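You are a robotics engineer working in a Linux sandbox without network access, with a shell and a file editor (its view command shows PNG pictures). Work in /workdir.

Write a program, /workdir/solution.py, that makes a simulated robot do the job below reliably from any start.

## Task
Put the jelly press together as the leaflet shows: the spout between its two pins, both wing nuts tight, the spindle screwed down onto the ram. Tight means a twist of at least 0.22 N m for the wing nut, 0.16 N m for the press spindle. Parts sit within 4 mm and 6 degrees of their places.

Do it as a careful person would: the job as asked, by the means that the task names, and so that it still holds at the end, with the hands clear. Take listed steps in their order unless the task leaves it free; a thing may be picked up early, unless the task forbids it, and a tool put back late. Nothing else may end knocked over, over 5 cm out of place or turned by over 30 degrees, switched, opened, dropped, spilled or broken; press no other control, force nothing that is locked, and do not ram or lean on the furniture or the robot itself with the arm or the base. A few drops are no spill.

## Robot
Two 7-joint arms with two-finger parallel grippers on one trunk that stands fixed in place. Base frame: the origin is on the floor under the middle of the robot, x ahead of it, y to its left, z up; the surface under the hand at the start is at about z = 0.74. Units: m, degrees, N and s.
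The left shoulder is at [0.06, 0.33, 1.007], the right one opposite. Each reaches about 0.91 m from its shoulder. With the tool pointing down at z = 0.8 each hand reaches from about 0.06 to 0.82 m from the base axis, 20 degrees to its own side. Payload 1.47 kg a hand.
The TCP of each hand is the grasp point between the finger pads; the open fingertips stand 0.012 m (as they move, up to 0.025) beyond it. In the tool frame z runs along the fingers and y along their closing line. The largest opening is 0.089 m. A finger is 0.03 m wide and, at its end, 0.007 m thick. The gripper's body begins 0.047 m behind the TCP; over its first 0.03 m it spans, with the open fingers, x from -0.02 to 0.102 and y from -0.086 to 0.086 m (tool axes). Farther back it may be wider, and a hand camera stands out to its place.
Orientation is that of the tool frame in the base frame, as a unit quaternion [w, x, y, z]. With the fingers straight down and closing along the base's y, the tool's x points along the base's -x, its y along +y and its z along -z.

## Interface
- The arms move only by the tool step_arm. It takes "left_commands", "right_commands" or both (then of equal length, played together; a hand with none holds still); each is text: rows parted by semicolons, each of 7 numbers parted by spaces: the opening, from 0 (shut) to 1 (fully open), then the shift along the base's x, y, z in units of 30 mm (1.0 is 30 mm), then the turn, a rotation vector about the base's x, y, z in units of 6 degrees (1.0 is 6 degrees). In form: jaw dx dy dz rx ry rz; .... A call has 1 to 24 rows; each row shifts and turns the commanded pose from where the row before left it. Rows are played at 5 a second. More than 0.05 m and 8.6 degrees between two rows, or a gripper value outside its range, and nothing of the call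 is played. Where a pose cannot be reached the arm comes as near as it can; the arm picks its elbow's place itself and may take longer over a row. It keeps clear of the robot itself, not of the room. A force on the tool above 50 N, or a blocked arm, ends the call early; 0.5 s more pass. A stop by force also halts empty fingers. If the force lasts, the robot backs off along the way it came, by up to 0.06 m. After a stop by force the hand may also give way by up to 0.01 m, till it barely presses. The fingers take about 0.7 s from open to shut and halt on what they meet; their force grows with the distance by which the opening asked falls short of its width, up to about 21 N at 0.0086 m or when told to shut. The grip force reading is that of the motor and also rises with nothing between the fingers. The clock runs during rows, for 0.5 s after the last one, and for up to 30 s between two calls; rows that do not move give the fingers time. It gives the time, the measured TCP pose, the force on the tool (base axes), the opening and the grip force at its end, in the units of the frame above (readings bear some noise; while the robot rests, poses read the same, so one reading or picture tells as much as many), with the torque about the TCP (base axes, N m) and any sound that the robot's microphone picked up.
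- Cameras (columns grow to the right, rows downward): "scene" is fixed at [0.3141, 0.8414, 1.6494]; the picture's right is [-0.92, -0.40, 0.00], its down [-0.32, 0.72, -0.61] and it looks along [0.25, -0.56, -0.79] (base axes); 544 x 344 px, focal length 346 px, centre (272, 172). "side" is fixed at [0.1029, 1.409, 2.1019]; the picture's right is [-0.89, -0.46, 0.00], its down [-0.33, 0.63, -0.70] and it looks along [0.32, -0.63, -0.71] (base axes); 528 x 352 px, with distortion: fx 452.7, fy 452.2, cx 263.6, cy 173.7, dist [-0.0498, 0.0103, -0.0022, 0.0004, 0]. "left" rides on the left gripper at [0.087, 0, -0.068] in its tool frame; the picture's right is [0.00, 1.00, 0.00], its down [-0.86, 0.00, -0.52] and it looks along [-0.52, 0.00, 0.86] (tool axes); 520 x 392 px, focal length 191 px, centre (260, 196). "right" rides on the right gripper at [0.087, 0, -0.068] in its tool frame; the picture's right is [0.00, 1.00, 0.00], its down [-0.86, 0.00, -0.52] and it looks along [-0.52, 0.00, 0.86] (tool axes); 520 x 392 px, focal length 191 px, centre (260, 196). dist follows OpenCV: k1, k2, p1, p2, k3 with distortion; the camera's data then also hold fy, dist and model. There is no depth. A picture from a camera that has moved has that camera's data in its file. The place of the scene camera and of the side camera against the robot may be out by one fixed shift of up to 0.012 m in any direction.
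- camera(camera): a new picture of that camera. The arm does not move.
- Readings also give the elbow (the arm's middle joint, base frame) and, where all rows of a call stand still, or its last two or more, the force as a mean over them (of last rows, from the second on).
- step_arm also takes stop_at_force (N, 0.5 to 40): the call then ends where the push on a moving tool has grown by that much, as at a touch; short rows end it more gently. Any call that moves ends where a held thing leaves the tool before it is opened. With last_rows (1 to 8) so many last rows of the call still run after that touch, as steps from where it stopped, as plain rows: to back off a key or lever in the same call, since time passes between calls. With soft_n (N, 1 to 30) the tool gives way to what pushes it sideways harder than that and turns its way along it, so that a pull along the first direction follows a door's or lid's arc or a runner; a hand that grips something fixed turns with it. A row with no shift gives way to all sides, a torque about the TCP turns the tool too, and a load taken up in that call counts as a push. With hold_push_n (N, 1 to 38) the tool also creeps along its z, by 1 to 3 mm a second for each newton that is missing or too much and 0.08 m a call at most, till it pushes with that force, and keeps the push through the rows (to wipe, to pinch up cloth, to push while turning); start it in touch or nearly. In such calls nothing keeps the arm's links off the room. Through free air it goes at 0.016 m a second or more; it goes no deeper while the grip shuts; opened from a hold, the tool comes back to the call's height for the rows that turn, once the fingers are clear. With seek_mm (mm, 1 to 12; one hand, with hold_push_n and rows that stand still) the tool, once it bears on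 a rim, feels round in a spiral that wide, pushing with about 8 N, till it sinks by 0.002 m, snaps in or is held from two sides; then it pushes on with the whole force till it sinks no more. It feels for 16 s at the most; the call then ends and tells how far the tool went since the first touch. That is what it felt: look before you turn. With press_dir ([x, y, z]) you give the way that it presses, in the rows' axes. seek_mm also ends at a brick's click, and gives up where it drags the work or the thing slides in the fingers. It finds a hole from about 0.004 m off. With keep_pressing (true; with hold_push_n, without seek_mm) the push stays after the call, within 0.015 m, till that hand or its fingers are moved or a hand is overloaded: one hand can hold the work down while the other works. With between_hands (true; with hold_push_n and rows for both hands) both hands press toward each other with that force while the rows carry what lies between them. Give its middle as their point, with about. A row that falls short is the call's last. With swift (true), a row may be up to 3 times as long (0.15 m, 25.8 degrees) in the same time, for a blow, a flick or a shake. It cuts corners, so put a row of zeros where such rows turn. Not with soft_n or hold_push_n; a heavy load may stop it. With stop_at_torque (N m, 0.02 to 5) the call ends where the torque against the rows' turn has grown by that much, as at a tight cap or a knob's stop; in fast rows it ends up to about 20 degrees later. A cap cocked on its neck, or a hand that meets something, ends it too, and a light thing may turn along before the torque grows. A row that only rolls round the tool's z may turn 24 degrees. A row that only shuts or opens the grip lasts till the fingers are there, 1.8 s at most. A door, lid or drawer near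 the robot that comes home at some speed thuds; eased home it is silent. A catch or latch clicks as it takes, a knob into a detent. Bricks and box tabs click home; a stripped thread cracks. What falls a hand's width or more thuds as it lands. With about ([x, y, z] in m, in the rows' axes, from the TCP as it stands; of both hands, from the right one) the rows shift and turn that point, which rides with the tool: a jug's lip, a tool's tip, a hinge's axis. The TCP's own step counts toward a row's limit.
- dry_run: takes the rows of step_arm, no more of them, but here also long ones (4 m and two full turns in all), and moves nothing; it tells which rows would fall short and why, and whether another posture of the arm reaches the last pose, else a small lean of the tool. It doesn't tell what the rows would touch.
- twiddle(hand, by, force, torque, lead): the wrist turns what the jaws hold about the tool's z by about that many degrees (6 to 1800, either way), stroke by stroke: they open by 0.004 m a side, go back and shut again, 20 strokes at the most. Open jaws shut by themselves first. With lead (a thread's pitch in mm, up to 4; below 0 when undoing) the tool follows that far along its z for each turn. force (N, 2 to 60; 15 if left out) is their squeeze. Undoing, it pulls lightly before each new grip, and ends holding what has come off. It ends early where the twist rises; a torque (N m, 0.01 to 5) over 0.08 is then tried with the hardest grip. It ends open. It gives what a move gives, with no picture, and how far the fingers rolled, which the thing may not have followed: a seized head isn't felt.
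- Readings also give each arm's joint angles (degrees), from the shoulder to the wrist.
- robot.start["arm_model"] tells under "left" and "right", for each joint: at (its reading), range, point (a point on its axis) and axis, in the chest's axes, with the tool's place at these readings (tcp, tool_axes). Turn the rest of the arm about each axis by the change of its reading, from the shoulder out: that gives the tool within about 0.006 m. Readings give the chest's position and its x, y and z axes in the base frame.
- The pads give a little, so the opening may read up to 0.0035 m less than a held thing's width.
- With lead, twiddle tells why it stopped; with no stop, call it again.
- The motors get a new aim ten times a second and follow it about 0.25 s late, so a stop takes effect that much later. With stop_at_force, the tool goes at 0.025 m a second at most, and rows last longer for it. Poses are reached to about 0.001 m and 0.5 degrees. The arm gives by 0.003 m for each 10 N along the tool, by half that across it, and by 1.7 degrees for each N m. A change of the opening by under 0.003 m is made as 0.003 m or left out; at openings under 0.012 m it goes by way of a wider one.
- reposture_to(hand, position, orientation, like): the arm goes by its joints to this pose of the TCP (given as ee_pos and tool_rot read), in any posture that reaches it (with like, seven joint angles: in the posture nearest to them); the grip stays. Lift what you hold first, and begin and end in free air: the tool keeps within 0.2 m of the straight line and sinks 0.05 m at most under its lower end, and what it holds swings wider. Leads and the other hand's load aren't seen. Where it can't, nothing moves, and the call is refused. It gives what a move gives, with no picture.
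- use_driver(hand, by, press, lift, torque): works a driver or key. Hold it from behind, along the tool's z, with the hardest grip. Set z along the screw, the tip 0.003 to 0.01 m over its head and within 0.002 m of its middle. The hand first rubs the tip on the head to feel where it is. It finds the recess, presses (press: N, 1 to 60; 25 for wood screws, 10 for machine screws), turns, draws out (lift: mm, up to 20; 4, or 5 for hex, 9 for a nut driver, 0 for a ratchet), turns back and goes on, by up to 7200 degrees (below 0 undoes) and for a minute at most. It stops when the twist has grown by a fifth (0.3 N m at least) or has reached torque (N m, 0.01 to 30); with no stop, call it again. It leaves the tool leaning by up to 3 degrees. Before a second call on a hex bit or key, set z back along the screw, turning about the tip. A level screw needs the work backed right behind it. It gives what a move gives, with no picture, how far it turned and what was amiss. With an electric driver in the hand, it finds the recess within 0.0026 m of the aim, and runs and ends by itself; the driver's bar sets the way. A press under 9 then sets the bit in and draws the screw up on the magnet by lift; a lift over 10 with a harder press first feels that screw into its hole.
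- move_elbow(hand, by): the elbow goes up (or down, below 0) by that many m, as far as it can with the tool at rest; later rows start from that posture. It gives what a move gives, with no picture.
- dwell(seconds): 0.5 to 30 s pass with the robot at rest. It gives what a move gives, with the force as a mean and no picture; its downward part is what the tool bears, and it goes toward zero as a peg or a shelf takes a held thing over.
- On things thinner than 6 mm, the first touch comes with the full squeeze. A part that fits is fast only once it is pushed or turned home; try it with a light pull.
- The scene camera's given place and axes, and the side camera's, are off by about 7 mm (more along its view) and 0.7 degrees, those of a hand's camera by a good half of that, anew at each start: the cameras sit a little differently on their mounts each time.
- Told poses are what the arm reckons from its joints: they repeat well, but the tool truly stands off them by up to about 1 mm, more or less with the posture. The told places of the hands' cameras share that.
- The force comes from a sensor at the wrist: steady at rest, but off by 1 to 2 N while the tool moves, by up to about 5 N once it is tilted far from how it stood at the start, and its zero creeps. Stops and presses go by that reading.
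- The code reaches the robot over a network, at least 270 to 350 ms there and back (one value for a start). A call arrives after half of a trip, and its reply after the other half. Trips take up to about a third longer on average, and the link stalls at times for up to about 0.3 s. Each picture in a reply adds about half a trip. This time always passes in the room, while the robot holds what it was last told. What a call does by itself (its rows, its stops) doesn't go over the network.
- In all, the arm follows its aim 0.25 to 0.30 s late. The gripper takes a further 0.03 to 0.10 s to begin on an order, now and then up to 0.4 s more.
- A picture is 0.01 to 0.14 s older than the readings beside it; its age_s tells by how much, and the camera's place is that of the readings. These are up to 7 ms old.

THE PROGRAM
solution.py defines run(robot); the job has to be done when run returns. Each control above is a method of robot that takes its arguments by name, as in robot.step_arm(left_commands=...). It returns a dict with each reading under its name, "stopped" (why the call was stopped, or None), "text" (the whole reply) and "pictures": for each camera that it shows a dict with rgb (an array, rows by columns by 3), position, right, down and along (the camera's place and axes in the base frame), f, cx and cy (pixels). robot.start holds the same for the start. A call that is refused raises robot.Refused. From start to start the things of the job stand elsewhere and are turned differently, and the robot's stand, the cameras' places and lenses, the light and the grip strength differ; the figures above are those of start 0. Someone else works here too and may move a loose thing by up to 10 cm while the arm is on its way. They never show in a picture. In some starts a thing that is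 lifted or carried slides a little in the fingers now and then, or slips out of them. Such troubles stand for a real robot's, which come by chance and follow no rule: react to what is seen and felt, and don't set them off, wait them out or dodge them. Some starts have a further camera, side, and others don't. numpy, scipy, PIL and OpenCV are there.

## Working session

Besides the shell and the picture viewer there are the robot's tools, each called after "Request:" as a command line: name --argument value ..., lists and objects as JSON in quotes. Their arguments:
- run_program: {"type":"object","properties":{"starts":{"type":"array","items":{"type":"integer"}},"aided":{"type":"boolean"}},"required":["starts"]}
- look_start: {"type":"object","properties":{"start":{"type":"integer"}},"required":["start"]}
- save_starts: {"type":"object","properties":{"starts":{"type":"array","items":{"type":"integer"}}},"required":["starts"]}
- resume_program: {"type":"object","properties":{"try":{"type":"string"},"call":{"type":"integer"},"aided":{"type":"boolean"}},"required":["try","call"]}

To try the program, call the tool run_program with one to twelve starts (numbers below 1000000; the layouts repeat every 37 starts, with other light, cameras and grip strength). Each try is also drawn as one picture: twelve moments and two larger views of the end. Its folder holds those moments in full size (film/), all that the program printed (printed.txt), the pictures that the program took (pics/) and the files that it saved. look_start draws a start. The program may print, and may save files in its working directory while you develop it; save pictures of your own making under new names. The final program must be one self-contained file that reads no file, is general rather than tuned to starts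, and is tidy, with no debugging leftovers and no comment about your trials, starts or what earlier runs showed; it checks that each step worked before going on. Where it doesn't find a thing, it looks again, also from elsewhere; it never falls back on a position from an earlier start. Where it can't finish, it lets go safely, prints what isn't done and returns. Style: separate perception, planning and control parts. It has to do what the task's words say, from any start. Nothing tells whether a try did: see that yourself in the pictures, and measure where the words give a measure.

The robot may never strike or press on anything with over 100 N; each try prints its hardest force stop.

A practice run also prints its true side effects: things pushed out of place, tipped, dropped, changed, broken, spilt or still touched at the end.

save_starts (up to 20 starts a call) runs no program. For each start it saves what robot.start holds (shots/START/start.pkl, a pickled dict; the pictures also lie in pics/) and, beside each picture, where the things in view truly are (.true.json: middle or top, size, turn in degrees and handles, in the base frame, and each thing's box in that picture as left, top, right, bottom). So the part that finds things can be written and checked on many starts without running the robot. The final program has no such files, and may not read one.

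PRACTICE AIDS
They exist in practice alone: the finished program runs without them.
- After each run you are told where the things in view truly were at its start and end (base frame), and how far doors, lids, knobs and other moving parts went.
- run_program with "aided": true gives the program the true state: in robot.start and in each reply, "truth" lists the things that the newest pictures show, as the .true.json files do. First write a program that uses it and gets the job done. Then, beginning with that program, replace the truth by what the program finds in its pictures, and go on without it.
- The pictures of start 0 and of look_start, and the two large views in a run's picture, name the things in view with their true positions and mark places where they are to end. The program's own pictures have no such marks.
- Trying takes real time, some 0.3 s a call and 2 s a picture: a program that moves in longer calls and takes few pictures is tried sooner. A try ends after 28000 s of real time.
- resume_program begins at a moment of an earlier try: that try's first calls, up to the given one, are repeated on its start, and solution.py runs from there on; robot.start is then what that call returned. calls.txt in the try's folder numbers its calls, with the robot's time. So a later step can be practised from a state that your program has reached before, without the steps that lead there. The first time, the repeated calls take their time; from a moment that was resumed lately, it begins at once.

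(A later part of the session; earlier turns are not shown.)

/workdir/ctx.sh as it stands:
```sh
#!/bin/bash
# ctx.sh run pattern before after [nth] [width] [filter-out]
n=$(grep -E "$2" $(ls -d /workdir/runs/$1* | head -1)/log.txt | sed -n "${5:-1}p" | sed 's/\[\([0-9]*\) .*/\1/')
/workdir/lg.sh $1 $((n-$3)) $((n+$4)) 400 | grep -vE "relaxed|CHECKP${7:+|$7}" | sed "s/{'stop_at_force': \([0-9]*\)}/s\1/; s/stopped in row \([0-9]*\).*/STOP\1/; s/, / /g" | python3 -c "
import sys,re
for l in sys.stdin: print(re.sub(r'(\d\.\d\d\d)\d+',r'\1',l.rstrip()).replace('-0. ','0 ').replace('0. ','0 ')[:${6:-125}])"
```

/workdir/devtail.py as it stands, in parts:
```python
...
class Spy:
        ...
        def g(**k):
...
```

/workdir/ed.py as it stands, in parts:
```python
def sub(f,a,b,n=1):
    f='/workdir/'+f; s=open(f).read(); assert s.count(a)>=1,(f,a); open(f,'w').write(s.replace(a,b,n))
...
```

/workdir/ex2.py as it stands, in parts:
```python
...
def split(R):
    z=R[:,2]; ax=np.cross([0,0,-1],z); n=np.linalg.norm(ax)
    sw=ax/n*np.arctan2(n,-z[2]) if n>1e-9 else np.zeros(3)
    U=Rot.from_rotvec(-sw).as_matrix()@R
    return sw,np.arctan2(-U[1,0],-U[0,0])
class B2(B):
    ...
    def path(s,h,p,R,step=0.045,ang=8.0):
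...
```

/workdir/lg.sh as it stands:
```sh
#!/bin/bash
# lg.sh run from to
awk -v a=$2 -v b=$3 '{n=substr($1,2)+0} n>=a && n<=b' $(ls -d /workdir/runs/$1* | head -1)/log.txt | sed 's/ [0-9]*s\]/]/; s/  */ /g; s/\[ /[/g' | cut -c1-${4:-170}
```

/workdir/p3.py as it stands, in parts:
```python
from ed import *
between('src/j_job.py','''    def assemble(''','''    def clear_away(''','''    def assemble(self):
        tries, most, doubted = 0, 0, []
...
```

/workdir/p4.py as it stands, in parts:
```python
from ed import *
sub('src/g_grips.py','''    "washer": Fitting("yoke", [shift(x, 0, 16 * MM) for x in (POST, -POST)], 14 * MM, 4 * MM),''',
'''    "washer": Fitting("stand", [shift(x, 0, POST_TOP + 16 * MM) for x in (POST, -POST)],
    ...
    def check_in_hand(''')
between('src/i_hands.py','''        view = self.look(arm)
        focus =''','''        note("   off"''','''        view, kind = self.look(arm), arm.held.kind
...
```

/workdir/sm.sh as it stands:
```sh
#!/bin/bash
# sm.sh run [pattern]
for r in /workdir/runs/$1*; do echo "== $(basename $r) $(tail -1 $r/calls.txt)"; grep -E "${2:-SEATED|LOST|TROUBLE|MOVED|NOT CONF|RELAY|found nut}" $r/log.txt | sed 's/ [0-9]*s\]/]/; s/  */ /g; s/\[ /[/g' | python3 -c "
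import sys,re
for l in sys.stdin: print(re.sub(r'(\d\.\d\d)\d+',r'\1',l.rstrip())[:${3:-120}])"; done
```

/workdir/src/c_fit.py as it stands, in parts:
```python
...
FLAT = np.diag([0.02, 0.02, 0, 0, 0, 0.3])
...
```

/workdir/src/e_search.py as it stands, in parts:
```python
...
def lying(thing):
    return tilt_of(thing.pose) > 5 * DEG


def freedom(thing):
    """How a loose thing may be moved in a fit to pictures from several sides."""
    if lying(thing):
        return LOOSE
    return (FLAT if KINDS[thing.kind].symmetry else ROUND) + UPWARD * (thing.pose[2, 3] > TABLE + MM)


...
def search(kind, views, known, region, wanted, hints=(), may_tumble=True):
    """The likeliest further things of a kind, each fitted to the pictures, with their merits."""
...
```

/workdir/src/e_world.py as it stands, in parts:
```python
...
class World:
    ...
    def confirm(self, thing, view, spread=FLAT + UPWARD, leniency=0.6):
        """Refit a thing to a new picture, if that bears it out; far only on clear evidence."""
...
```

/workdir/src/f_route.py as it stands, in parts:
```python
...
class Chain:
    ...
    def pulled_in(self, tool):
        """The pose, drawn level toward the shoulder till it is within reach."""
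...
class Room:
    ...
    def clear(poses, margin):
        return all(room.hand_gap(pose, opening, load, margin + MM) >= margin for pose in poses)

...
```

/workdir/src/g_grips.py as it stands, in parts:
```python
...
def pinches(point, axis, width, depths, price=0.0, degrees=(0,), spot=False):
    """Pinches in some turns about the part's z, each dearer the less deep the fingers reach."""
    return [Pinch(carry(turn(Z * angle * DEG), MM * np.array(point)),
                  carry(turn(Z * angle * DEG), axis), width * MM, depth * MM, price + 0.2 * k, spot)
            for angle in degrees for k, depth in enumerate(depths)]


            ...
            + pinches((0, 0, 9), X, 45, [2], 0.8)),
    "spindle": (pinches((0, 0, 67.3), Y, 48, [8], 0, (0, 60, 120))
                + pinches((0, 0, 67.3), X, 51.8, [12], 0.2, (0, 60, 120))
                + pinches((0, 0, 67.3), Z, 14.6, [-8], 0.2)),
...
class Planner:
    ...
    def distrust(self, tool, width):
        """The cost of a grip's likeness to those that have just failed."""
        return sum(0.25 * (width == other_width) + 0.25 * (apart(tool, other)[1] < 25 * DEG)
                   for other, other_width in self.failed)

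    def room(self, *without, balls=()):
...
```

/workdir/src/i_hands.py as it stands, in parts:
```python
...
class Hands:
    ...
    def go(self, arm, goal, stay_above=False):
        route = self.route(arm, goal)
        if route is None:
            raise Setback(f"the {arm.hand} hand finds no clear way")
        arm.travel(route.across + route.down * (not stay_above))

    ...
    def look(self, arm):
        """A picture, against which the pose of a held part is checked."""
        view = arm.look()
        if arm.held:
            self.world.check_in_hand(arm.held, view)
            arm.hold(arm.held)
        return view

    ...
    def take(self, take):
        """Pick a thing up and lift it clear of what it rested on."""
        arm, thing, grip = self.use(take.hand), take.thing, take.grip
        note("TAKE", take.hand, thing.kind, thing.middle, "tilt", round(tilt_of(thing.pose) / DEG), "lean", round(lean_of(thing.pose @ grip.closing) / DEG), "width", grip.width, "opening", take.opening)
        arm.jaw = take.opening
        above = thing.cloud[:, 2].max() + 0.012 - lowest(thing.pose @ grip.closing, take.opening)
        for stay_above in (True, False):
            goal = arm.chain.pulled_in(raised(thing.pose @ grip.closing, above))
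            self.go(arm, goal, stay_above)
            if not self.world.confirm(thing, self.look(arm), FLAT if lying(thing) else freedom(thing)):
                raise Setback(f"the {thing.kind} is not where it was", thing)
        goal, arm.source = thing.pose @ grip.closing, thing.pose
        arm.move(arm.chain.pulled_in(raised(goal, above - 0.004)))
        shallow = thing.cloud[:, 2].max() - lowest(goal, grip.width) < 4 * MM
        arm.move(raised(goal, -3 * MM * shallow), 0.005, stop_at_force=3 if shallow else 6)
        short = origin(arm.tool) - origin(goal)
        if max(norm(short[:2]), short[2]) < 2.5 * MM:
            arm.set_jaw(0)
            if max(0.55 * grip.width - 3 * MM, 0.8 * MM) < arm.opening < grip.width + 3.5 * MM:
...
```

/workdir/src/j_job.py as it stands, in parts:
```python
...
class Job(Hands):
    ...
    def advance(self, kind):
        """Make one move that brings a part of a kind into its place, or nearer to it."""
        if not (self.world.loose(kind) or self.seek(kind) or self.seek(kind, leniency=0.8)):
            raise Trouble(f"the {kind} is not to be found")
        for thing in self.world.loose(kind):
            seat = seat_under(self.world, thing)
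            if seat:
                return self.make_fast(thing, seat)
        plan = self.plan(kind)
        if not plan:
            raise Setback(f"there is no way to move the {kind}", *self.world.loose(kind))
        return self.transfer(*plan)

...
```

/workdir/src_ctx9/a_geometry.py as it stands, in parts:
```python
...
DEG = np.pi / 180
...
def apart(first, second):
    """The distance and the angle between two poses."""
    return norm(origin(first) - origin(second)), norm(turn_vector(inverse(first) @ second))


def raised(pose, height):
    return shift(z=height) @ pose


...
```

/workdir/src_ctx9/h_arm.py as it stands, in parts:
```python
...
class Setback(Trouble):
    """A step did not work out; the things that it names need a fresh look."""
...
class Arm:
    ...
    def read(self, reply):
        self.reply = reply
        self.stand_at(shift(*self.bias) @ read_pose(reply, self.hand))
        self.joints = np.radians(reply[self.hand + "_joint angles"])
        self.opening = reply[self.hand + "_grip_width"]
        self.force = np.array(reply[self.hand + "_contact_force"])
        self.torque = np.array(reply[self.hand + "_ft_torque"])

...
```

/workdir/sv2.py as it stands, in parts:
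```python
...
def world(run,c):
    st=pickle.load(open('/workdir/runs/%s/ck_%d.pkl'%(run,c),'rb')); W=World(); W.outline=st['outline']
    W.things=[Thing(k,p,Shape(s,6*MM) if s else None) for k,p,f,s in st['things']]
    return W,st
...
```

```bash
cd /workdir; cp -r src src_ctx10; python - <<'E'
from ed import *
sub('src/g_grips.py','''(pinches((0, 0, 67.3), Y, 48, [8], 0, (0, 60, 120))
                + pinches((0, 0, 67.3), X, 51.8, [12], 0.2, (0, 60, 120))''','''(pinches((0, 0, 67.3), Y, 52.5, [8], 0, (0, 60, 120))
                + pinches((0, 0, 67.3), X, 53, [12], 0.2, (0, 60, 120))''')
sub('src/g_grips.py','''        return sum(0.25 * (width == other_width) + 0.25 * (apart(tool, other)[1] < 25 * DEG)
                   for other, other_width in self.failed)
''','''        likeness = [int(width == other_width) + int(apart(tool, other)[1] < 25 * DEG)
                    for other, other_width in self.failed]
        return 0.25 * sum(likeness) if likeness.count(2) < 3 else np.inf
''')
sub('src/j_job.py','''        if not plan:
            raise Setback(f"there is no way''','''        if not plan:
            self.planner.failed.clear()
            raise Setback(f"there is no way''')
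sub('src/i_hands.py','''        for stay_above in (True, False):
            goal = arm.chain.pulled_in(raised(thing.pose @ grip.closing, above))
            self.go(arm, goal, stay_above)
            if not self.world.confirm(thing, self.look(arm), FLAT if lying(thing) else freedom(thing)):
''','''        spread = FLAT if lying(thing) else freedom(thing)
        for stay_above, leniency in ((True, 0.6), (False, 0.35)):
            goal = arm.chain.pulled_in(raised(thing.pose @ grip.closing, above))
            self.go(arm, goal, stay_above)
            if not self.world.confirm(thing, self.look(arm), spread, leniency):
''')
E
cat ed.py; ./build.sh; cat t27.py | head -50
```

```text
def sub(f,a,b,n=1):
    f='/workdir/'+f; s=open(f).read(); assert s.count(a)>=1,(f,a); open(f,'w').write(s.replace(a,b,n))
def between(f,a,b,new):
    f='/workdir/'+f; s=open(f).read(); i=s.index(a); j=s.index(b,i+1) if b else len(s); open(f,'w').write(s[:i]+new+s[j:])
"""offline planner dry run on the survey bed"""
from sv2 import *
import dev
S=pickle.load(open('shots/0/start.pkl','rb'))
class R: start=S
def desc(tag,take,seat): 
    th=take.thing; return '[%s %s %s w%.0f/%.0f lean%.0f,%.0f%s%s]'%(tag,th.kind[:3],take.hand[0],take.grip.width*1e3,take.opening*1e3,lean_of(th.pose@take.grip.closing)/DEG,lean_of(seat.pose@take.grip.pose)/DEG,' tilt%.0f'%(tilt_of(seat.pose)/DEG) if tilt_of(seat.pose)>0.05 else '',' lev' if apart(take.grip.pose,take.grip.closing)[1]>0.01 else '')
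for n in (list(map(int,sys.argv[2:])) or range(37))[int(sys.argv[1])::2]:
    H=Job(R()); W=H.world; W.outline=world(bed(n),cks(bed(n))[0])[0].outline
    W.things=[Thing(k,p,Shape(s,6*MM) if s else None) for k,p,s in pickle.load(open('/tmp/w%d.pkl'%n,'rb'))]
    W.things=[t for t in W.things if t.kind!='clutter' or t.shape.high[2]>TABLE+0.05]
    for a in H.arms.values():
        side=np.sign(a.chain.shoulder[1]); r=H.route(a,tool_pose((0.3, side * 0.55, SURVEY_HEIGHT + 0.02), side * 130 * DEG)); a.joints=r.joints; a.tool=a.chain.forward(r.joints)[0]
    H.relax=lambda a: None
    for a in H.arms.values(): a.joints=a.chain.elbow_up(a.tool)
    relays=0; out=[]; t0=time.time()
    if W.missing('washer'): W.things.append(Thing('washer',W.every('board')[0].pose@shift(0.0055,0,0.016)))
    for kind in ORDER[1:]:
        for k in range(len(W.every(kind))):
            for tries in range(4):
                plan=H.plan(kind)
                if not plan or tries==3:
                    out.append('FAIL %s %d'%(kind,k)); pickle.dump([(t.kind,t.pose,t.fitted,t.shape.solids if t.kind=='clutter' else None) for t in W.things],open('/tmp/f%d%s.pkl'%(n,kind),'wb')); th=W.loose(kind)[0]; th.pose=H.planner.next_seat(kind)[0].pose; th.fitted=True; break
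                take,seat=plan; th=take.thing
                if lying(th) or (not seat.base and tries) or seat.base and lean_of(seat.pose@take.grip.pose)>0.05: out.append(desc('put' if seat.base else 'relay',take,seat))
                if not seat.base: relays+=1
                th.pose=seat.pose
                if seat.base: th.fitted=True; break
                th.pose=set_down(th)
    print(n,'R%d'%relays,' '.join(out),'%.0fs'%(time.time()-t0),flush=True)
```

Request:
run_program --starts '[336,337,338,341,342,343,344,351,354,357]'

```text
start 336: the program ran to its end; ended at 1637 s after 715 calls; force stops 1, the hardest at 50 N; side effects: none; picture: runs/040_start336/film.png
truly, at the start (base frame, m): jelly press stand middle [0.601, 0.251, 0.835], turned -6.0 degrees; juice pan middle [0.471, 0.534, 0.75], turned -87.0 degrees; socket ring middle [0.692, 0.496, 0.749], turned -81.0 degrees; oak stave middle [0.392, 0.03, 0.795], turned -91.0 degrees; oak stave middle [0.563, -0.073, 0.787], turned -1.0 degrees; oak stave middle [0.539, 0.09, 0.787], turned 40.0 degrees; oak stave middle [0.428, 0.266, 0.787], turned -99.0 degrees; oak stave middle [0.361, -0.194, 0.787], turned -106.0 degrees; oak stave middle [0.446, 0.092, 0.787], turned -75.0 degrees; oak stave middle [0.454, -0.283, 0.787], turned 151.0 degrees; oak stave middle [0.349, 0.087, 0.787], turned -63.0 degrees; oak stave middle [0.556, 0.027, 0.787], turned 85.0 degrees; basket hoop middle [0.684, 0.015, 0.748], turned -102.0 degrees; wooden ram middle [0.735, 0.732, 0.788], turned 106.0 degrees; press yoke middle [0.374, 0.256, 0.751], turned -84.0 degrees; thick washer middle [0.533, -0.152, 0.758], turned -92.0 degrees
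truly, at the end (base frame, m): jelly press stand middle [0.601, 0.251, 0.835], turned -6.0 degrees; juice pan middle [0.6, 0.237, 0.782], turned -7.0 degrees; socket ring middle [0.602, 0.25, 0.785], turned -168.0 degrees; oak stave middle [0.561, 0.215, 0.827], turned -47.0 degrees; oak stave middle [0.632, 0.205, 0.827], turned -148.0 degrees; oak stave middle [0.546, 0.251, 0.827], turned 93.0 degrees; oak stave middle [0.59, 0.307, 0.827], turned 12.0 degrees; oak stave middle [0.628, 0.302, 0.827], turned -28.0 degrees; oak stave middle [0.654, 0.273, 0.827], turned -68.0 degrees; oak stave middle [0.594, 0.197, 0.827], turned -8.0 degrees; oak stave middle [0.558, 0.287, 0.827], turned 52.0 degrees; oak stave middle [0.655, 0.235, 0.827], turned 72.0 degrees; basket hoop middle [0.602, 0.255, 0.865], turned -8.0 degrees; wooden ram middle [0.603, 0.254, 0.842], turned 50.0 degrees; press yoke middle [0.603, 0.257, 0.926], turned -9.0 degrees; wing nut middle [0.329, -0.137, 0.747], turned -86.0 degrees
Setback: the left arm did not arrive (fell short)
Setback: the left arm did not arrive (fell short)
Setback: the left arm did not arrive (stopped in row 7 (left hand): the force on the tool passed its limit at 50 N (the readings are from after the stop); the commanded pose is now the measured one)
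Setback: the left arm did not arrive (fell short)
Setback: the left arm did not arrive (fell short)
Setback: the left arm did not arrive (fell short)
Setback: the left arm did not arrive (fell short)
Setback: the yoke does not go in
Stopped: the yoke is not to be found
Not done: yoke, washer, nut, spindle

start 337: the program ran to its end; ended at 2247 s after 974 calls; force stops 0; side effects: none; picture: runs/040_start337/film.png
truly, at the start (base frame, m): jelly press stand middle [0.567, 0.142, 0.835], turned -91.0 degrees; juice pan middle [0.496, 0.621, 0.75], turned -85.0 degrees; socket ring middle [0.588, 0.416, 0.749], turned -162.0 degrees; oak stave middle [0.428, 0.03, 0.787], turned 121.0 degrees; oak stave middle [0.54, -0.058, 0.787], turned -124.0 degrees; oak stave middle [0.72, 0.011, 0.787], turned 151.0 degrees; oak stave middle [0.381, 0.034, 0.787], turned -91.0 degrees; oak stave middle [0.542, -0.177, 0.787], turned 172.0 degrees; oak stave middle [0.7, -0.256, 0.787], turned 161.0 degrees; oak stave middle [0.468, -0.346, 0.787], turned -127.0 degrees; oak stave middle [0.534, -0.37, 0.787], turned -93.0 degrees; oak stave middle [0.51, -0.015, 0.787], turned 175.0 degrees; basket hoop middle [0.653, -0.099, 0.748], turned -98.0 degrees; wooden ram middle [0.8, 0.534, 0.788], turned 60.0 degrees; press yoke middle [0.391, 0.224, 0.751], turned -104.0 degrees; thick washer middle [0.501, -0.25, 0.758], turned -90.0 degrees
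truly, at the end (base frame, m): jelly press stand middle [0.567, 0.142, 0.835], turned -92.0 degrees; juice pan middle [0.553, 0.142, 0.782], turned -91.0 degrees; socket ring middle [0.568, 0.143, 0.785], turned -11.0 degrees; oak stave middle [0.559, 0.197, 0.827], turned -172.0 degrees; oak stave middle [0.594, 0.092, 0.827], turned 28.0 degrees; oak stave middle [0.511, 0.143, 0.827], turned -92.0 degrees; oak stave middle [0.597, 0.189, 0.827], turned -32.0 degrees; oak stave middle [0.524, 0.106, 0.827], turned -52.0 degrees; oak stave middle [0.525, 0.178, 0.827], turned -131.0 degrees; oak stave middle [0.62, 0.121, 0.827], turned -112.0 degrees; oak stave middle [0.621, 0.159, 0.827], turned 108.0 degrees; oak stave middle [0.556, 0.086, 0.827], turned -11.0 degrees; basket hoop middle [0.567, 0.143, 0.865], turned 29.0 degrees; wooden ram middle [0.569, 0.14, 0.842], turned -121.0 degrees; press yoke middle [0.568, 0.141, 0.911], turned 89.0 degrees; thick washer middle [0.565, 0.029, 0.918], turned -154.0 degrees
Setback: the stave is not where it was
The press is put together.

start 338: the program ran to its end; ended at 715 s after 278 calls; force stops 0; side effects: jp pan was dropped, not set down; picture: runs/040_start338/film.png
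truly, at the start (base frame, m): jelly press stand middle [0.565, 0.25, 0.835], turned -87.0 degrees; juice pan middle [0.435, 0.605, 0.75], turned 12.0 degrees; socket ring middle [0.656, 0.484, 0.749], turned -86.0 degrees; oak stave middle [0.333, 0.143, 0.787], turned 83.0 degrees; oak stave middle [0.333, 0.03, 0.787], turned -86.0 degrees; oak stave middle [0.334, 0.091, 0.787], turned -90.0 degrees; oak stave middle [0.37, -0.234, 0.787], turned -29.0 degrees; oak stave middle [0.336, -0.127, 0.787], turned 173.0 degrees; oak stave middle [0.716, 0.155, 0.787], turned 168.0 degrees; oak stave middle [0.544, -0.298, 0.787], turned -98.0 degrees; oak stave middle [0.389, 0.113, 0.787], turned -137.0 degrees; oak stave middle [0.732, 0.317, 0.787], turned 89.0 degrees; basket hoop middle [0.652, 0.02, 0.748], turned -3.0 degrees; wooden ram middle [0.814, 0.627, 0.788], turned -61.0 degrees; press yoke middle [0.382, 0.297, 0.751], turned -91.0 degrees; thick washer middle [0.501, -0.15, 0.758], turned -90.0 degrees
truly, at the end (base frame, m): jelly press stand middle [0.565, 0.25, 0.835], turned -87.0 degrees; juice pan middle [0.606, 0.282, 0.79], turned 168.0 degrees; socket ring middle [0.656, 0.484, 0.749], turned -86.0 degrees; oak stave middle [0.333, 0.143, 0.787], turned 83.0 degrees; oak stave middle [0.333, 0.03, 0.787], turned -86.0 degrees; oak stave middle [0.334, 0.091, 0.787], turned -90.0 degrees; oak stave middle [0.37, -0.234, 0.787], turned -29.0 degrees; oak stave middle [0.336, -0.127, 0.787], turned 173.0 degrees; oak stave middle [0.716, 0.155, 0.787], turned 168.0 degrees; oak stave middle [0.544, -0.298, 0.787], turned -98.0 degrees; oak stave middle [0.389, 0.113, 0.787], turned -137.0 degrees; oak stave middle [0.761, 0.348, 0.746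], turned 87.0 degrees; basket hoop middle [0.652, 0.02, 0.748], turned -3.0 degrees; wooden ram middle [0.814, 0.627, 0.788], turned -61.0 degrees; press yoke middle [0.382, 0.297, 0.751], turned -91.0 degrees; press spindle middle [0.59, -0.15, 0.787], turned -90.0 degrees
Setback: the pan slipped out of the fingers
Setback: the pan was not gripped well
Setback: the pan was not gripped well
Setback: the pan was not gripped well
Setback: the pan slipped out of the fingers
Setback: the pan slipped out of the fingers
Setback: the pan was not gripped well
Setback: the pan was not gripped well
Setback: the pan slipped out of the fingers
Setback: the pan slipped out of the fingers
Setback: the pan slipped out of the fingers
Setback: the pan was not gripped well
Setback: the pan was not gripped well
Setback: the pan was not gripped well
Setback: the pan was not gripped well
Stopped: the next part can't be got into its place
Not done: pan, ring, stave, hoop, ram, yoke, washer, nut, spindle

start 341: the program ran to its end; ended at 2205 s after 958 calls; force stops 0; side effects: none; picture: runs/040_start341/film.png
truly, at the start (base frame, m): jelly press stand middle [0.618, 0.148, 0.835], turned -91.0 degrees; juice pan middle [0.517, 0.404, 0.75], turned -92.0 degrees; socket ring middle [0.73, 0.397, 0.749], turned -175.0 degrees; oak stave middle [0.409, 0.059, 0.787], turned -78.0 degrees; oak stave middle [0.659, -0.356, 0.787], turned -65.0 degrees; oak stave middle [0.768, 0.219, 0.787], turned 98.0 degrees; oak stave middle [0.378, -0.185, 0.787], turned -152.0 degrees; oak stave middle [0.39, 0.109, 0.787], turned -51.0 degrees; oak stave middle [0.812, -0.016, 0.787], turned -40.0 degrees; oak stave middle [0.616, -0.006, 0.755], turned 33.0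 degrees; oak stave middle [0.545, -0.316, 0.787], turned 16.0 degrees; oak stave middle [0.816, -0.249, 0.787], turned 170.0 degrees; basket hoop middle [0.667, -0.095, 0.748], turned -90.0 degrees; wooden ram middle [0.765, 0.605, 0.788], turned 111.0 degrees; press yoke middle [0.462, 0.136, 0.751], turned -90.0 degrees; thick washer middle [0.551, -0.25, 0.758], turned -90.0 degrees
truly, at the end (base frame, m): jelly press stand middle [0.618, 0.148, 0.835], turned -91.0 degrees; juice pan middle [0.604, 0.147, 0.782], turned -91.0 degrees; socket ring middle [0.617, 0.147, 0.785], turned 108.0 degrees; oak stave middle [0.611, 0.203, 0.827], turned 8.0 degrees; oak stave middle [0.672, 0.165, 0.827], turned 108.0 degrees; oak stave middle [0.649, 0.195, 0.827], turned 148.0 degrees; oak stave middle [0.608, 0.093, 0.827], turned 168.0 degrees; oak stave middle [0.645, 0.098, 0.827], turned 28.0 degrees; oak stave middle [0.577, 0.184, 0.827], turned -132.0 degrees; oak stave middle [0.563, 0.149, 0.827], turned -92.0 degrees; oak stave middle [0.575, 0.113, 0.827], turned 129.0 degrees; oak stave middle [0.671, 0.126, 0.827], turned 68.0 degrees; basket hoop middle [0.617, 0.147, 0.865], turned 108.0 degrees; wooden ram middle [0.62, 0.147, 0.842], turned 49.0 degrees; press yoke middle [0.619, 0.148, 0.911], turned 89.0 degrees; thick washer middle [0.615, 0.036, 0.918], turned 179.0 degrees
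The press is put together.

start 342: the program ran to its end; ended at 1348 s after 577 calls; force stops 0; side effects: none; picture: runs/040_start342/film.png
truly, at the start (base frame, m): jelly press stand middle [0.597, 0.175, 0.835], turned -95.0 degrees; juice pan middle [0.467, 0.481, 0.75], turned 66.0 degrees; socket ring middle [0.75, 0.463, 0.749], turned 74.0 degrees; oak stave middle [0.577, -0.15, 0.787], turned 82.0 degrees; oak stave middle [0.402, 0.031, 0.787], turned 154.0 degrees; oak stave middle [0.564, -0.005, 0.787], turned 1.0 degrees; oak stave middle [0.724, -0.242, 0.787], turned -13.0 degrees; oak stave middle [0.499, -0.193, 0.787], turned 178.0 degrees; oak stave middle [0.56, -0.34, 0.787], turned 142.0 degrees; oak stave middle [0.497, -0.368, 0.787], turned 148.0 degrees; oak stave middle [0.438, -0.345, 0.787], turned -177.0 degrees; oak stave middle [0.747, 0.037, 0.787], turned -66.0 degrees; basket hoop middle [0.673, -0.085, 0.748], turned -176.0 degrees; wooden ram middle [0.818, 0.64, 0.788], turned 51.0 degrees; press yoke middle [0.41, 0.187, 0.751], turned 104.0 degrees; thick washer middle [0.551, -0.25, 0.758], turned -90.0 degrees
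truly, at the end (base frame, m): jelly press stand middle [0.597, 0.175, 0.835], turned -95.0 degrees; juice pan middle [0.584, 0.176, 0.782], turned -95.0 degrees; socket ring middle [0.601, 0.176, 0.785], turned -56.0 degrees; oak stave middle [0.62, 0.126, 0.828], turned -156.0 degrees; oak stave middle [0.595, 0.228, 0.828], turned -176.0 degrees; oak stave middle [0.585, 0.124, 0.828], turned 164.0 degrees; oak stave middle [0.555, 0.145, 0.828], turned 124.0 degrees; oak stave middle [0.63, 0.218, 0.828], turned 144.0 degrees; oak stave middle [0.561, 0.214, 0.828], turned 44.0 degrees; oak stave middle [0.648, 0.151, 0.828], turned 64.0 degrees; oak stave middle [0.651, 0.188, 0.828], turned 104.0 degrees; oak stave middle [0.546, 0.18, 0.828], turned -96.0 degrees; basket hoop middle [0.599, 0.176, 0.851], turned 144.0 degrees; wooden ram middle [0.818, 0.64, 0.788], turned 51.0 degrees; press yoke middle [0.41, 0.187, 0.751], turned 104.0 degrees; thick washer middle [0.551, -0.25, 0.758], turned -90.0 degrees
Setback: the hoop does not look seated
Stopped: the hoop is not to be found
Not done: hoop, ram, yoke, washer, nut, spindle

start 343: the program ran to its end; ended at 2160 s after 927 calls; force stops 0; side effects: none; picture: runs/040_start343/film.png
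truly, at the start (base frame, m): jelly press stand middle [0.637, 0.194, 0.835], turned -95.0 degrees; juice pan middle [0.486, 0.506, 0.75], turned 63.0 degrees; socket ring middle [0.73, 0.45, 0.749], turned -96.0 degrees; oak stave middle [0.385, -0.218, 0.787], turned -91.0 degrees; oak stave middle [0.389, 0.161, 0.787], turned 92.0 degrees; oak stave middle [0.531, 0.048, 0.755], turned 12.0 degrees; oak stave middle [0.476, 0.245, 0.787], turned -96.0 degrees; oak stave middle [0.488, 0.081, 0.787], turned 176.0 degrees; oak stave middle [0.381, 0.107, 0.787], turned -54.0 degrees; oak stave middle [0.38, -0.042, 0.787], turned -86.0 degrees; oak stave middle [0.767, -0.26, 0.787], turned 26.0 degrees; oak stave middle [0.535, -0.096, 0.795], turned -90.0 degrees; basket hoop middle [0.656, -0.064, 0.748], turned -95.0 degrees; wooden ram middle [0.704, 0.63, 0.788], turned -120.0 degrees; press yoke middle [0.435, 0.2, 0.751], turned -90.0 degrees; thick washer middle [0.551, -0.2, 0.758], turned -90.0 degrees
truly, at the end (base frame, m): jelly press stand middle [0.637, 0.194, 0.835], turned -95.0 degrees; juice pan middle [0.622, 0.195, 0.782], turned -95.0 degrees; socket ring middle [0.635, 0.192, 0.785], turned 145.0 degrees; oak stave middle [0.69, 0.208, 0.827], turned -75.0 degrees; oak stave middle [0.669, 0.24, 0.827], turned -35.0 degrees; oak stave middle [0.581, 0.199, 0.827], turned 84.0 degrees; oak stave middle [0.632, 0.249, 0.827], turned 5.0 degrees; oak stave middle [0.622, 0.14, 0.827], turned -15.0 degrees; oak stave middle [0.597, 0.234, 0.827], turned -135.0 degrees; oak stave middle [0.591, 0.161, 0.827], turned -55.0 degrees; oak stave middle [0.687, 0.17, 0.827], turned -115.0 degrees; oak stave middle [0.66, 0.143, 0.827], turned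 25.0 degrees; basket hoop middle [0.639, 0.194, 0.865], turned -95.0 degrees; wooden ram middle [0.637, 0.194, 0.842], turned 135.0 degrees; press yoke middle [0.637, 0.193, 0.911], turned 85.0 degrees; thick washer middle [0.628, 0.082, 0.918], turned -92.0 degrees
Setback: the spindle was not gripped well
The press is put together.

start 344: the program ran to its end; ended at 2406 s after 989 calls; force stops 0; side effects: none; picture: runs/040_start344/film.png
truly, at the start (base frame, m): jelly press stand middle [0.567, 0.291, 0.835], turned -173.0 degrees; juice pan middle [0.405, 0.687, 0.75], turned 166.0 degrees; socket ring middle [0.632, 0.523, 0.749], turned -108.0 degrees; oak stave middle [0.32, 0.138, 0.787], turned -145.0 degrees; oak stave middle [0.566, 0.14, 0.787], turned -178.0 degrees; oak stave middle [0.431, -0.262, 0.787], turned 110.0 degrees; oak stave middle [0.287, 0.38, 0.787], turned -34.0 degrees; oak stave middle [0.302, -0.017, 0.787], turned -66.0 degrees; oak stave middle [0.353, -0.194, 0.787], turned -128.0 degrees; oak stave middle [0.695, -0.048, 0.787], turned 18.0 degrees; oak stave middle [0.551, -0.195, 0.787], turned 37.0 degrees; oak stave middle [0.443, -0.205, 0.787], turned 108.0 degrees; basket hoop middle [0.544, 0.038, 0.748], turned 99.0 degrees; wooden ram middle [0.637, 0.773, 0.788], turned 119.0 degrees; press yoke middle [0.343, 0.301, 0.751], turned -93.0 degrees; thick washer middle [0.451, -0.1, 0.758], turned -90.0 degrees
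truly, at the end (base frame, m): jelly press stand middle [0.567, 0.291, 0.835], turned -173.0 degrees; juice pan middle [0.566, 0.306, 0.782], turned -173.0 degrees; socket ring middle [0.565, 0.291, 0.785], turned 66.0 degrees; oak stave middle [0.521, 0.257, 0.827], turned 127.0 degrees; oak stave middle [0.621, 0.306, 0.827], turned -73.0 degrees; oak stave middle [0.554, 0.236, 0.827], turned 166.0 degrees; oak stave middle [0.511, 0.294, 0.827], turned -94.0 degrees; oak stave middle [0.618, 0.268, 0.827], turned -114.0 degrees; oak stave middle [0.526, 0.329, 0.827], turned 46.0 degrees; oak stave middle [0.591, 0.24, 0.827], turned 26.0 degrees; oak stave middle [0.561, 0.346, 0.827], turned -173.0 degrees; oak stave middle [0.598, 0.337, 0.827], turned 147.0 degrees; basket hoop middle [0.569, 0.289, 0.865], turned -133.0 degrees; wooden ram middle [0.567, 0.289, 0.842], turned -65.0 degrees; press yoke middle [0.568, 0.291, 0.911], turned 7.0 degrees; thick washer middle [0.679, 0.304, 0.918], turned 156.0 degrees
Setback: the stave does not look seated
The press is put together.

start 351: the program ran to its end; ended at 2465 s after 1057 calls; force stops 0; side effects: none; picture: runs/040_start351/film.png
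truly, at the start (base frame, m): jelly press stand middle [0.646, 0.207, 0.835], turned -88.0 degrees; juice pan middle [0.498, 0.52, 0.75], turned 166.0 degrees; socket ring middle [0.733, 0.453, 0.749], turned 74.0 degrees; oak stave middle [0.381, -0.008, 0.787], turned 134.0 degrees; oak stave middle [0.632, 0.021, 0.787], turned 77.0 degrees; oak stave middle [0.503, 0.123, 0.787], turned -84.0 degrees; oak stave middle [0.455, -0.277, 0.787], turned 80.0 degrees; oak stave middle [0.497, -0.296, 0.787], turned -80.0 degrees; oak stave middle [0.381, 0.055, 0.787], turned -171.0 degrees; oak stave middle [0.719, -0.183, 0.787], turned -108.0 degrees; oak stave middle [0.549, -0.313, 0.787], turned -106.0 degrees; oak stave middle [0.379, -0.072, 0.787], turned -178.0 degrees; basket hoop middle [0.733, -0.043, 0.748], turned -82.0 degrees; wooden ram middle [0.739, 0.702, 0.788], turned -92.0 degrees; press yoke middle [0.435, 0.2, 0.751], turned -90.0 degrees; thick washer middle [0.551, -0.2, 0.758], turned -90.0 degrees
truly, at the end (base frame, m): jelly press stand middle [0.646, 0.207, 0.835], turned -88.0 degrees; juice pan middle [0.634, 0.207, 0.782], turned -88.0 degrees; socket ring middle [0.649, 0.209, 0.785], turned -9.0 degrees; oak stave middle [0.677, 0.159, 0.827], turned -149.0 degrees; oak stave middle [0.676, 0.256, 0.827], turned 151.0 degrees; oak stave middle [0.638, 0.262, 0.827], turned 11.0 degrees; oak stave middle [0.593, 0.206, 0.827], turned -89.0 degrees; oak stave middle [0.702, 0.189, 0.827], turned -108.0 degrees; oak stave middle [0.64, 0.152, 0.827], turned 171.0 degrees; oak stave middle [0.606, 0.17, 0.827], turned -49.0 degrees; oak stave middle [0.701, 0.227, 0.827], turned -69.0 degrees; oak stave middle [0.605, 0.243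, 0.827], turned 51.0 degrees; basket hoop middle [0.647, 0.208, 0.865], turned 71.0 degrees; wooden ram middle [0.649, 0.207, 0.842], turned -121.0 degrees; press yoke middle [0.647, 0.207, 0.911], turned 92.0 degrees; thick washer middle [0.651, 0.095, 0.918], turned -172.0 degrees
Setback: the nut was not gripped well
Setback: the nut was not gripped well
The press is put together.

start 354: the program ran to its end; ended at 2081 s after 881 calls; force stops 0; side effects: none; picture: runs/040_start354/film.png
truly, at the start (base frame, m): jelly press stand middle [0.618, 0.171, 0.835], turned -173.0 degrees; juice pan middle [0.441, 0.477, 0.75], turned -104.0 degrees; socket ring middle [0.686, 0.386, 0.749], turned -87.0 degrees; oak stave middle [0.372, 0.009, 0.787], turned 154.0 degrees; oak stave middle [0.74, -0.049, 0.787], turned 41.0 degrees; oak stave middle [0.511, 0.003, 0.787], turned 92.0 degrees; oak stave middle [0.351, -0.16, 0.787], turned -103.0 degrees; oak stave middle [0.721, -0.16, 0.787], turned 64.0 degrees; oak stave middle [0.337, -0.095, 0.787], turned 119.0 degrees; oak stave middle [0.385, -0.146, 0.795], turned -90.0 degrees; oak stave middle [0.429, 0.152, 0.787], turned -85.0 degrees; oak stave middle [0.34, -0.229, 0.787], turned -137.0 degrees; basket hoop middle [0.623, -0.103, 0.748], turned -88.0 degrees; wooden ram middle [0.641, 0.571, 0.788], turned 88.0 degrees; press yoke middle [0.367, 0.174, 0.751], turned 85.0 degrees; thick washer middle [0.508, -0.241, 0.758], turned -91.0 degrees
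truly, at the end (base frame, m): jelly press stand middle [0.618, 0.171, 0.835], turned -173.0 degrees; juice pan middle [0.616, 0.186, 0.782], turned -173.0 degrees; socket ring middle [0.615, 0.17, 0.785], turned 107.0 degrees; oak stave middle [0.67, 0.186, 0.827], turned -73.0 degrees; oak stave middle [0.61, 0.226, 0.827], turned 7.0 degrees; oak stave middle [0.561, 0.174, 0.827], turned 86.0 degrees; oak stave middle [0.604, 0.116, 0.827], turned -13.0 degrees; oak stave middle [0.642, 0.12, 0.827], turned 27.0 degrees; oak stave middle [0.668, 0.149, 0.827], turned 67.0 degrees; oak stave middle [0.647, 0.218, 0.827], turned -33.0 degrees; oak stave middle [0.572, 0.137, 0.827], turned -53.0 degrees; oak stave middle [0.576, 0.209, 0.827], turned 46.0 degrees; basket hoop middle [0.619, 0.173, 0.865], turned -53.0 degrees; wooden ram middle [0.617, 0.171, 0.842], turned -55.0 degrees; press yoke middle [0.617, 0.17, 0.911], turned -173.0 degrees; thick washer middle [0.729, 0.185, 0.918], turned 39.0 degrees
Setback: the washer is not where it was
The press is put together.

start 357: the program ran to its end; ended at 2509 s after 927 calls; force stops 0; side effects: jp nut0 on the floor; picture: runs/040_start357/film.png
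truly, at the start (base frame, m): jelly press stand middle [0.565, 0.25, 0.835], turned -90.0 degrees; juice pan middle [0.435, 0.557, 0.75], turned -88.0 degrees; socket ring middle [0.684, 0.488, 0.749], turned -77.0 degrees; oak stave middle [0.423, 0.103, 0.787], turned -36.0 degrees; oak stave middle [0.332, -0.067, 0.787], turned 166.0 degrees; oak stave middle [0.714, 0.195, 0.787], turned -89.0 degrees; oak stave middle [0.538, 0.084, 0.787], turned 11.0 degrees; oak stave middle [0.339, -0.017, 0.787], turned 80.0 degrees; oak stave middle [0.539, 0.03, 0.787], turned -8.0 degrees; oak stave middle [0.435, 0.219, 0.787], turned -72.0 degrees; oak stave middle [0.7, -0.204, 0.787], turned 37.0 degrees; oak stave middle [0.628, -0.279, 0.787], turned -117.0 degrees; basket hoop middle [0.663, 0.01, 0.748], turned -16.0 degrees; wooden ram middle [0.755, 0.656, 0.788], turned 60.0 degrees; press yoke middle [0.377, 0.27, 0.751], turned -94.0 degrees; thick washer middle [0.501, -0.15, 0.758], turned -90.0 degrees
truly, at the end (base frame, m): jelly press stand middle [0.565, 0.25, 0.835], turned -90.0 degrees; juice pan middle [0.551, 0.251, 0.782], turned -90.0 degrees; socket ring middle [0.568, 0.251, 0.785], turned -90.0 degrees; oak stave middle [0.523, 0.287, 0.827], turned -129.0 degrees; oak stave middle [0.619, 0.27, 0.827], turned 110.0 degrees; oak stave middle [0.594, 0.299, 0.827], turned -30.0 degrees; oak stave middle [0.556, 0.196, 0.827], turned -10.0 degrees; oak stave middle [0.523, 0.214, 0.827], turned 131.0 degrees; oak stave middle [0.594, 0.202, 0.827], turned 30.0 degrees; oak stave middle [0.556, 0.306, 0.827], turned 10.0 degrees; oak stave middle [0.51, 0.25, 0.827], turned -90.0 degrees; oak stave middle [0.619, 0.232, 0.827], turned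 -110.0 degrees; basket hoop middle [0.567, 0.249, 0.865], turned -130.0 degrees; wooden ram middle [0.567, 0.25, 0.842], turned 81.0 degrees; press yoke middle [0.566, 0.251, 0.911], turned 90.0 degrees; thick washer middle [0.566, 0.138, 0.918], turned -178.0 degrees
Setback: the nut was not gripped well
Setback: the nut was not gripped well
Setback: there is no way to move the nut
Setback: there is no way to move the nut
Setback: there is no way to move the nut
Setback: there is no way to move the nut
Setback: there is no way to move the nut
Setback: there is no way to move the nut
Setback: there is no way to move the nut
Setback: there is no way to move the nut
Setback: there is no way to move the nut
Setback: there is no way to move the nut
Setback: there is no way to move the nut
Setback: there is no way to move the nut
Setback: there is no way to move the nut
Stopped: the next part can't be got into its place
Not done: nut, spindle
```

```bash
cd /workdir; ./sm.sh 040_start336 "LOST|TROUBLE|TAKE .*(ram|yoke|hoop)|RELAY" 130; ./ctx.sh 040_start336 "did not arrive" 3 1 1 170;  ./ctx.sh 040_start336 "did not arrive" 3 0 3 170
```

```text
== 040_start336 715 1636.7 s step_arm
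[255] LOST the left arm did not arrive (fell short)
[256] LOST the left arm did not arrive (fell short)
[259] LOST the left arm did not arrive (stopped in row 7 (left hand): the force on the tool passed its limit at 50 N (the readings
[263] LOST the left arm did not arrive (fell short)
[264] LOST the left arm did not arrive (fell short)
[267] LOST the left arm did not arrive (fell short)
[268] LOST the left arm did not arrive (fell short)
[292] RELAY to [0.48 0.12 0.74 ] 0.00
[340] RELAY to [0.38 -0.27 0.74 ] 0.00
[378] TAKE left hoop [0.68 0.01 0.74] tilt 0 lean 0 width 0.00 opening 0.02
[402] TAKE left ram [0.73 0.73 0.78] tilt 0 lean 20 width 0.03 opening 0.05
[423] RELAY to [0.63 0.62 0.74 ] 0.00
[423] TAKE left ram [0.63 0.62 0.78] tilt 0 lean 0 width 0.03 opening 0.05
[445] TAKE left yoke [0.37 0.25 0.75] tilt 0 lean 0 width 0.03 opening 0.05
[536] LOST the yoke does not go in
[714] TROUBLE the yoke is not to be found
[252] confirm stave 0.300 [0.036 0.07 0.001] 0.300 [-0.272 0.405 -0.552] [-0.101 0.002 0.352]
[252] SEATED stave True [-0.001 -0.071 0.001] [0.01 0.002 0.007]
[252] TAKE left stave [0.428 0.268 0.788] tilt 0 lean 0 width 0.006 opening 0.020
[253] . l 15x[-200.4 -35.3 70 -0.3 -0.3 -70.1] p [428.6 268. 980.6] F [-0.1 -0.7 0.3] T [0.11 -0.01 -0.01] w20.7 g0
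[254] confirm stave 0.630 [-0.402 0.169 0 ] 0.630 [-0.415 0.235 0 ] [0 0 -0.143]
[255] . l 9x[-1.2 -0.8 -108.2 0 -0.2 0.2] p [430.7 266.8 885.9] F [-11.7 2.5 24.5] T [-0.08 -1.9 0.06] w21.1 g1
[255] LOST the left arm did not arrive (fell short)
[255] TAKE left stave [0.428 0.268 0.788] tilt 0 lean 0 width 0.006 opening 0.020
[256] . l 22x[-2.4 0.3 70 -5.8 3.6 134.8] p [425.7 267.1 942.5] F [-0.1 -0.2 0.2] T [0.04 -0.02 0.0] w18.7 g0
[256] LOST the left arm did not arrive (fell short)
[256] TAKE left stave [0.428 0.268 0.788] tilt 0 lean 0 width 0.006 opening 0.020
[256] . l 22x[-2.4 0.3 70 -5.8 3.6 134.8] p [425.7 267.1 942.5] F [-0.1 -0.2 0.2] T [0.04 -0.02 0.0] w18.7 g0
[256] LOST the left arm did not arrive (fell short)
[256] TAKE left stave [0.428 0.268 0.788] tilt 0 lean 0 width 0.006 opening 0.020
[257] . l 20x[1.7 0.1 0 7.3 -0.3 -134.8] p [427.8 267. 942.4] F [0.0 -0.5 -0.1] T [0.08 -0.01 0.0] w18.7 g0
[258] confirm stave 0.700 [-0.464 -0.015 0 ] 0.710 [-0.441 -0.122 0 ] [0 0 -0.907]
[259] . l 7x[-0.3 0.1 -69.9 0.3 -0.2 -0.4] p [427.3 266.9 889.7] F [-0.2 -0.4 -0.3] T [0.07 -0.02 0.0] w18.7 g0 STOP7
[259] LOST the left arm did not arrive (STOP7
[259] TAKE left stave [0.427 0.268 0.788] tilt 0 lean 0 width 0.012 opening 0.026
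```

```bash
cd /workdir; ./ctx.sh 040_start338 "LOST" 14 0 1 150; ./sm.sh 040_start338 "LOST|TROUBLE|TAKE|RELAY|found pan" 130
```

```text
[50] press 0.650 0.650 [0.19 -0.094 0 ]
[50] PINS [0.705 0.1 ]
[50] TAKE left pan [0.433 0.606 0.75 ] tilt 0 lean 0 width 0.006 opening 0.028
[51] . l 16x[-130.7 440.5 0 -0.1 0.1 -67.9] p [443.1 710 979.6] F [0.1 0.1 0.1] T [-0.01 0.01 0.01] w27.7 g0
[52] confirm pan 0.660 [0.706 -0.402 0 ] 0.660 [0.792 -0.427 0 ] [0 0 -0.11]
[53] . l 13x[0.7 -0.8 -183.7 0.1 0 -0.3] p [444. 708.8 795.5] F [0.0 0.1 0.0] T [-0.02 0.01 0.01] w27.7 g0
[54] confirm pan 0.630 [0.489 -0.02 0 ] 0.630 [0.549 -0.017 0 ] [0 0 0.116]
[55] . l 3x[0.4 0 -3.5 0.1 0 0.3] p [444.9 708.4 792.9] F [0.0 0.1 0.3] T [-0.02 0.0 0.01] w27.7 g0
[56] . l 7x[-0.5 0.4 -24.4 0 0.2 -0.1] s6 p [444.1 709.3 768.7] F [-0.6 -0.6 2.9] T [-0.09 -0.03 -0.02] w28.1 g0
[57] . l 3x[0 0 0 0 0 0.] p [444.9 709.7 768.8] F [1.4 1.5 3.1] T [0.05 0.11 0.08] w5.9 g20
[58] . l 9x[0 0 30 0 0 0.] s8 p [443.9 709.7 797.4] F [0.1 0.3 -3.5] T [0.27 -0.04 0.01] w6.9 g20
[59] inhand pan 0.220 0.620 [-0.9 -0.8 6.6] [3.3 -0.1 0.5] MOVED
[60] . l 22x[154.7 -364.3 198.4 -1. 2.5 -73.9] p [599.1 344.7 995.8] F [0.6 0.2 -3.5] T [-0.01 -0.24 0.02] w9.6 g20
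[61] . l 5x[51. -120.7 0 -0.8 1.2 -24.6] p [650.7 224. 996.2] F [0.4 0.5 -3.1] T [-0.15 -0.25 0.0] w10.6 g20
[62] inhand pan 0.100 0.240 [0 -1.8 26.5] [6.5 0.1 -0.1] MOVED
[62] confirm stand 0.620 [0.119 -0.2 -0.001] 0.660 [1.723 -0.261 -0.402] [0 0 -0.839]
[62] off [-2.014 0.172 169.443] [2.291 6.125 -0.105]
[63] . l 4x[3.4 -1.5 0 2. 6.2 0.1] p [653.1 222. 995.8] F [0.3 0.1 -3.8] T [-0.1 -0.22 0.01] w13.2 g20
[64] . l 24x[1.1 0.5 -148.5 -0.1 -0.1 0.1] s4 p [653.1 222.6 986.2] F [0.6 0.2 -0.1] T [-0.02 0.07 0.01] w0.0 g15 STOP3
[64] LOST the pan slipped out of the fingers
== 040_start338 278 714.5 s reposture_to
[39] found pan [((0.57), ([0.43, 0.60, 0.75 ]), 0)]
[50] TAKE left pan [0.43 0.60 0.75 ] tilt 0 lean 0 width 0.00 opening 0.02
[64] LOST the pan slipped out of the fingers
[71] found pan [((0.39), ([0.60, 0.22, 0.78]), 0)]
[71] TAKE left pan [0.60 0.22 0.78] tilt 0 lean 0 width 0.00 opening 0.02
[78] LOST the pan was not gripped well
[85] found pan [((0.5), ([0.59, 0.24, 0.78]), 0)]
[85] TAKE left pan [0.59 0.24 0.78] tilt 0 lean 0 width 0.00 opening 0.02
[92] LOST the pan was not gripped well
[98] found pan [((0.52), ([0.59, 0.24, 0.78]), 0)]
[98] TAKE left pan [0.59 0.24 0.78] tilt 0 lean 0 width 0.00 opening 0.02
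[105] LOST the pan was not gripped well
[112] found pan [((0.5), ([0.59, 0.24, 0.78]), 0)]
[112] TAKE left pan [0.59 0.24 0.78] tilt 0 lean 0 width 0.00 opening 0.02
[124] LOST the pan slipped out of the fingers
[130] found pan [((0.43), ([0.60, 0.26, 0.78]), 0)]
[130] TAKE left pan [0.60 0.26 0.78] tilt 0 lean 0 width 0.00 opening 0.02
[140] LOST the pan slipped out of the fingers
[147] found pan [((0.34), ([0.65, 0.26, 0.77]), 16)]
[147] TAKE left pan [0.65 0.26 0.77] tilt 16 lean 11 width 0.00 opening 0.02
[154] LOST the pan was not gripped well
[160] found pan [((0.48), ([0.65, 0.26, 0.78]), 17)]
[160] TAKE left pan [0.65 0.26 0.78] tilt 17 lean 16 width 0.00 opening 0.02
[167] LOST the pan was not gripped well
[173] found pan [((0.62), ([0.66, 0.26, 0.78]), 20)]
[173] TAKE left pan [0.66 0.26 0.78] tilt 20 lean 18 width 0.00 opening 0.02
[184] LOST the pan slipped out of the fingers
[190] found pan [((0.38), ([0.51, 0.25, 0.78]), 0)]
[190] TAKE left pan [0.51 0.25 0.78] tilt 0 lean 0 width 0.00 opening 0.02
[200] LOST the pan slipped out of the fingers
[206] found pan [((0.33), ([0.49 , 0.27, 0.78]), 2)]
[206] TAKE left pan [0.49 0.27 0.78] tilt 2 lean 2 width 0.00 opening 0.02
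[217] LOST the pan slipped out of the fingers
[224] found pan [((0.38), ([0.60, 0.28, 0.78]), 0), ((0.13), ([0.54, 0.22, 0.84]), 75)]
[224] TAKE left pan [0.60 0.28 0.78] tilt 0 lean 0 width 0.00 opening 0.02
[231] LOST the pan was not gripped well
[239] found pan [((0.46), ([0.60, 0.28, 0.78]), 0)]
[239] TAKE left pan [0.60 0.28 0.78] tilt 0 lean 0 width 0.00 opening 0.02
[247] LOST the pan was not gripped well
[253] found pan [((0.46), ([0.60, 0.28, 0.78]), 0)]
[253] TAKE left pan [0.60 0.28 0.78] tilt 0 lean 0 width 0.00 opening 0.02
[260] LOST the pan was not gripped well
[267] found pan [((0.47), ([0.60, 0.28, 0.78]), 0)]
[267] TAKE left pan [0.60 0.28 0.78] tilt 0 lean 0 width 0.00 opening 0.02
[274] LOST the pan was not gripped well
[274] TROUBLE the next part can't be got into its place
```

```bash
cd /workdir; cat > t33.py <<'E'
import glob,re,os
for r in sorted(glob.glob('runs/03[6-9]*')+glob.glob('runs/04*')):
    L=open(r+'/log.txt').read().split('\n')
    i=[k for k,l in enumerate(L) if re.search('TAKE .* pan',l)]
    if not i: continue
    out=[];g=None
    for l in L[i[0]:]:
        if 'SEATED' in l or 'slipped' in l: break
        m=re.search(r'F \[.*, (\S+)\] T \[(.*)\] w(\S+) g(\d+)',l)
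        if m and int(m[4])>10: out.append(m[3]); g=g or m[4]
    print(os.path.basename(r)[9:],'g',g,' '.join(out[:12]))
E
python t33.py | sort -k3,3n | head -24
```

```text
222 g 20 6.0 6.0 6.9 6.9 6.9 6.9 6.9 6.9 6.9 6.9
338 g 20 5.9 6.9 9.6 10.6 13.2 0.0
261 g 21 5.9 6.3 6.9 7.3 7.3 7.3 7.3 7.3 7.3
315 g 21 6.0 6.4 6.4 6.4 6.4 6.4 6.4 6.4 6.4
276 g 23 6.0 6.4 6.4 6.4 6.4 6.4 6.4 6.4 6.4
282 g 23 6.0 6.0 6.0 6.0 6.0 6.0 6.0 6.0 6.0 6.0
344 g 23 5.9 5.9 5.9 5.9 5.9 5.9 5.9 5.9 5.9 5.9
343 g 25 5.9 5.9 5.9 6.4 6.4 5.9 5.9 5.9 5.9 5.9
296 g 26 6.0 6.0 6.5 6.5 6.5 6.5 6.5 6.5 6.5 6.5
307 g 26 6.1 6.1 6.1 6.1 6.1 6.1 6.1 6.1 6.1 6.1
238 g 27 5.9 5.9 5.9 5.9 5.9 5.9 5.9 5.9 5.9 5.9
270 g 27 6.1 6.1 6.1 6.1 6.1 6.1 6.1 6.1 6.1 6.1
319 g 27 6.1 6.1 6.1 6.1 6.1 6.1 6.1 6.1 6.1 6.1
223 g 28 6.1 6.5 6.5 6.5 6.5 6.5 6.5 6.5 6.5
229 g 28 6.3 6.3 6.3 6.3 6.3 6.3 6.3 6.3 6.3
241 g 28 6.0 6.0 6.5 6.5 6.5 6.5 6.5 6.5 6.5
255 g 28 5.9 5.9 5.9 5.9 5.9 5.9 5.9 5.9 5.9 5.9
259 g 28 6.1 6.1 6.1 6.1 6.1 6.1 6.1 6.1 6.1 6.1
265 g 28 6.0 6.0 6.0 6.0 6.0 6.0 6.0 6.0 6.0
291 g 28 6.1 6.4 6.4 6.4 6.4 6.4 6.4 6.4 6.4
295 g 28 6.0 6.4 6.4 6.4 6.4 6.4 6.4 6.4 6.4 6.4
310 g 28 6.0 6.0 6.0 6.0 6.0 6.0 6.0 6.0 6.0 6.0 6.0
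312 g 28 5.9 5.9 5.9 5.9 5.9 5.9 5.9 5.9 5.9 5.9
322 g 28 6.1 6.1 6.1 6.1 6.1 6.1 6.1 6.1 6.1 6.1
```

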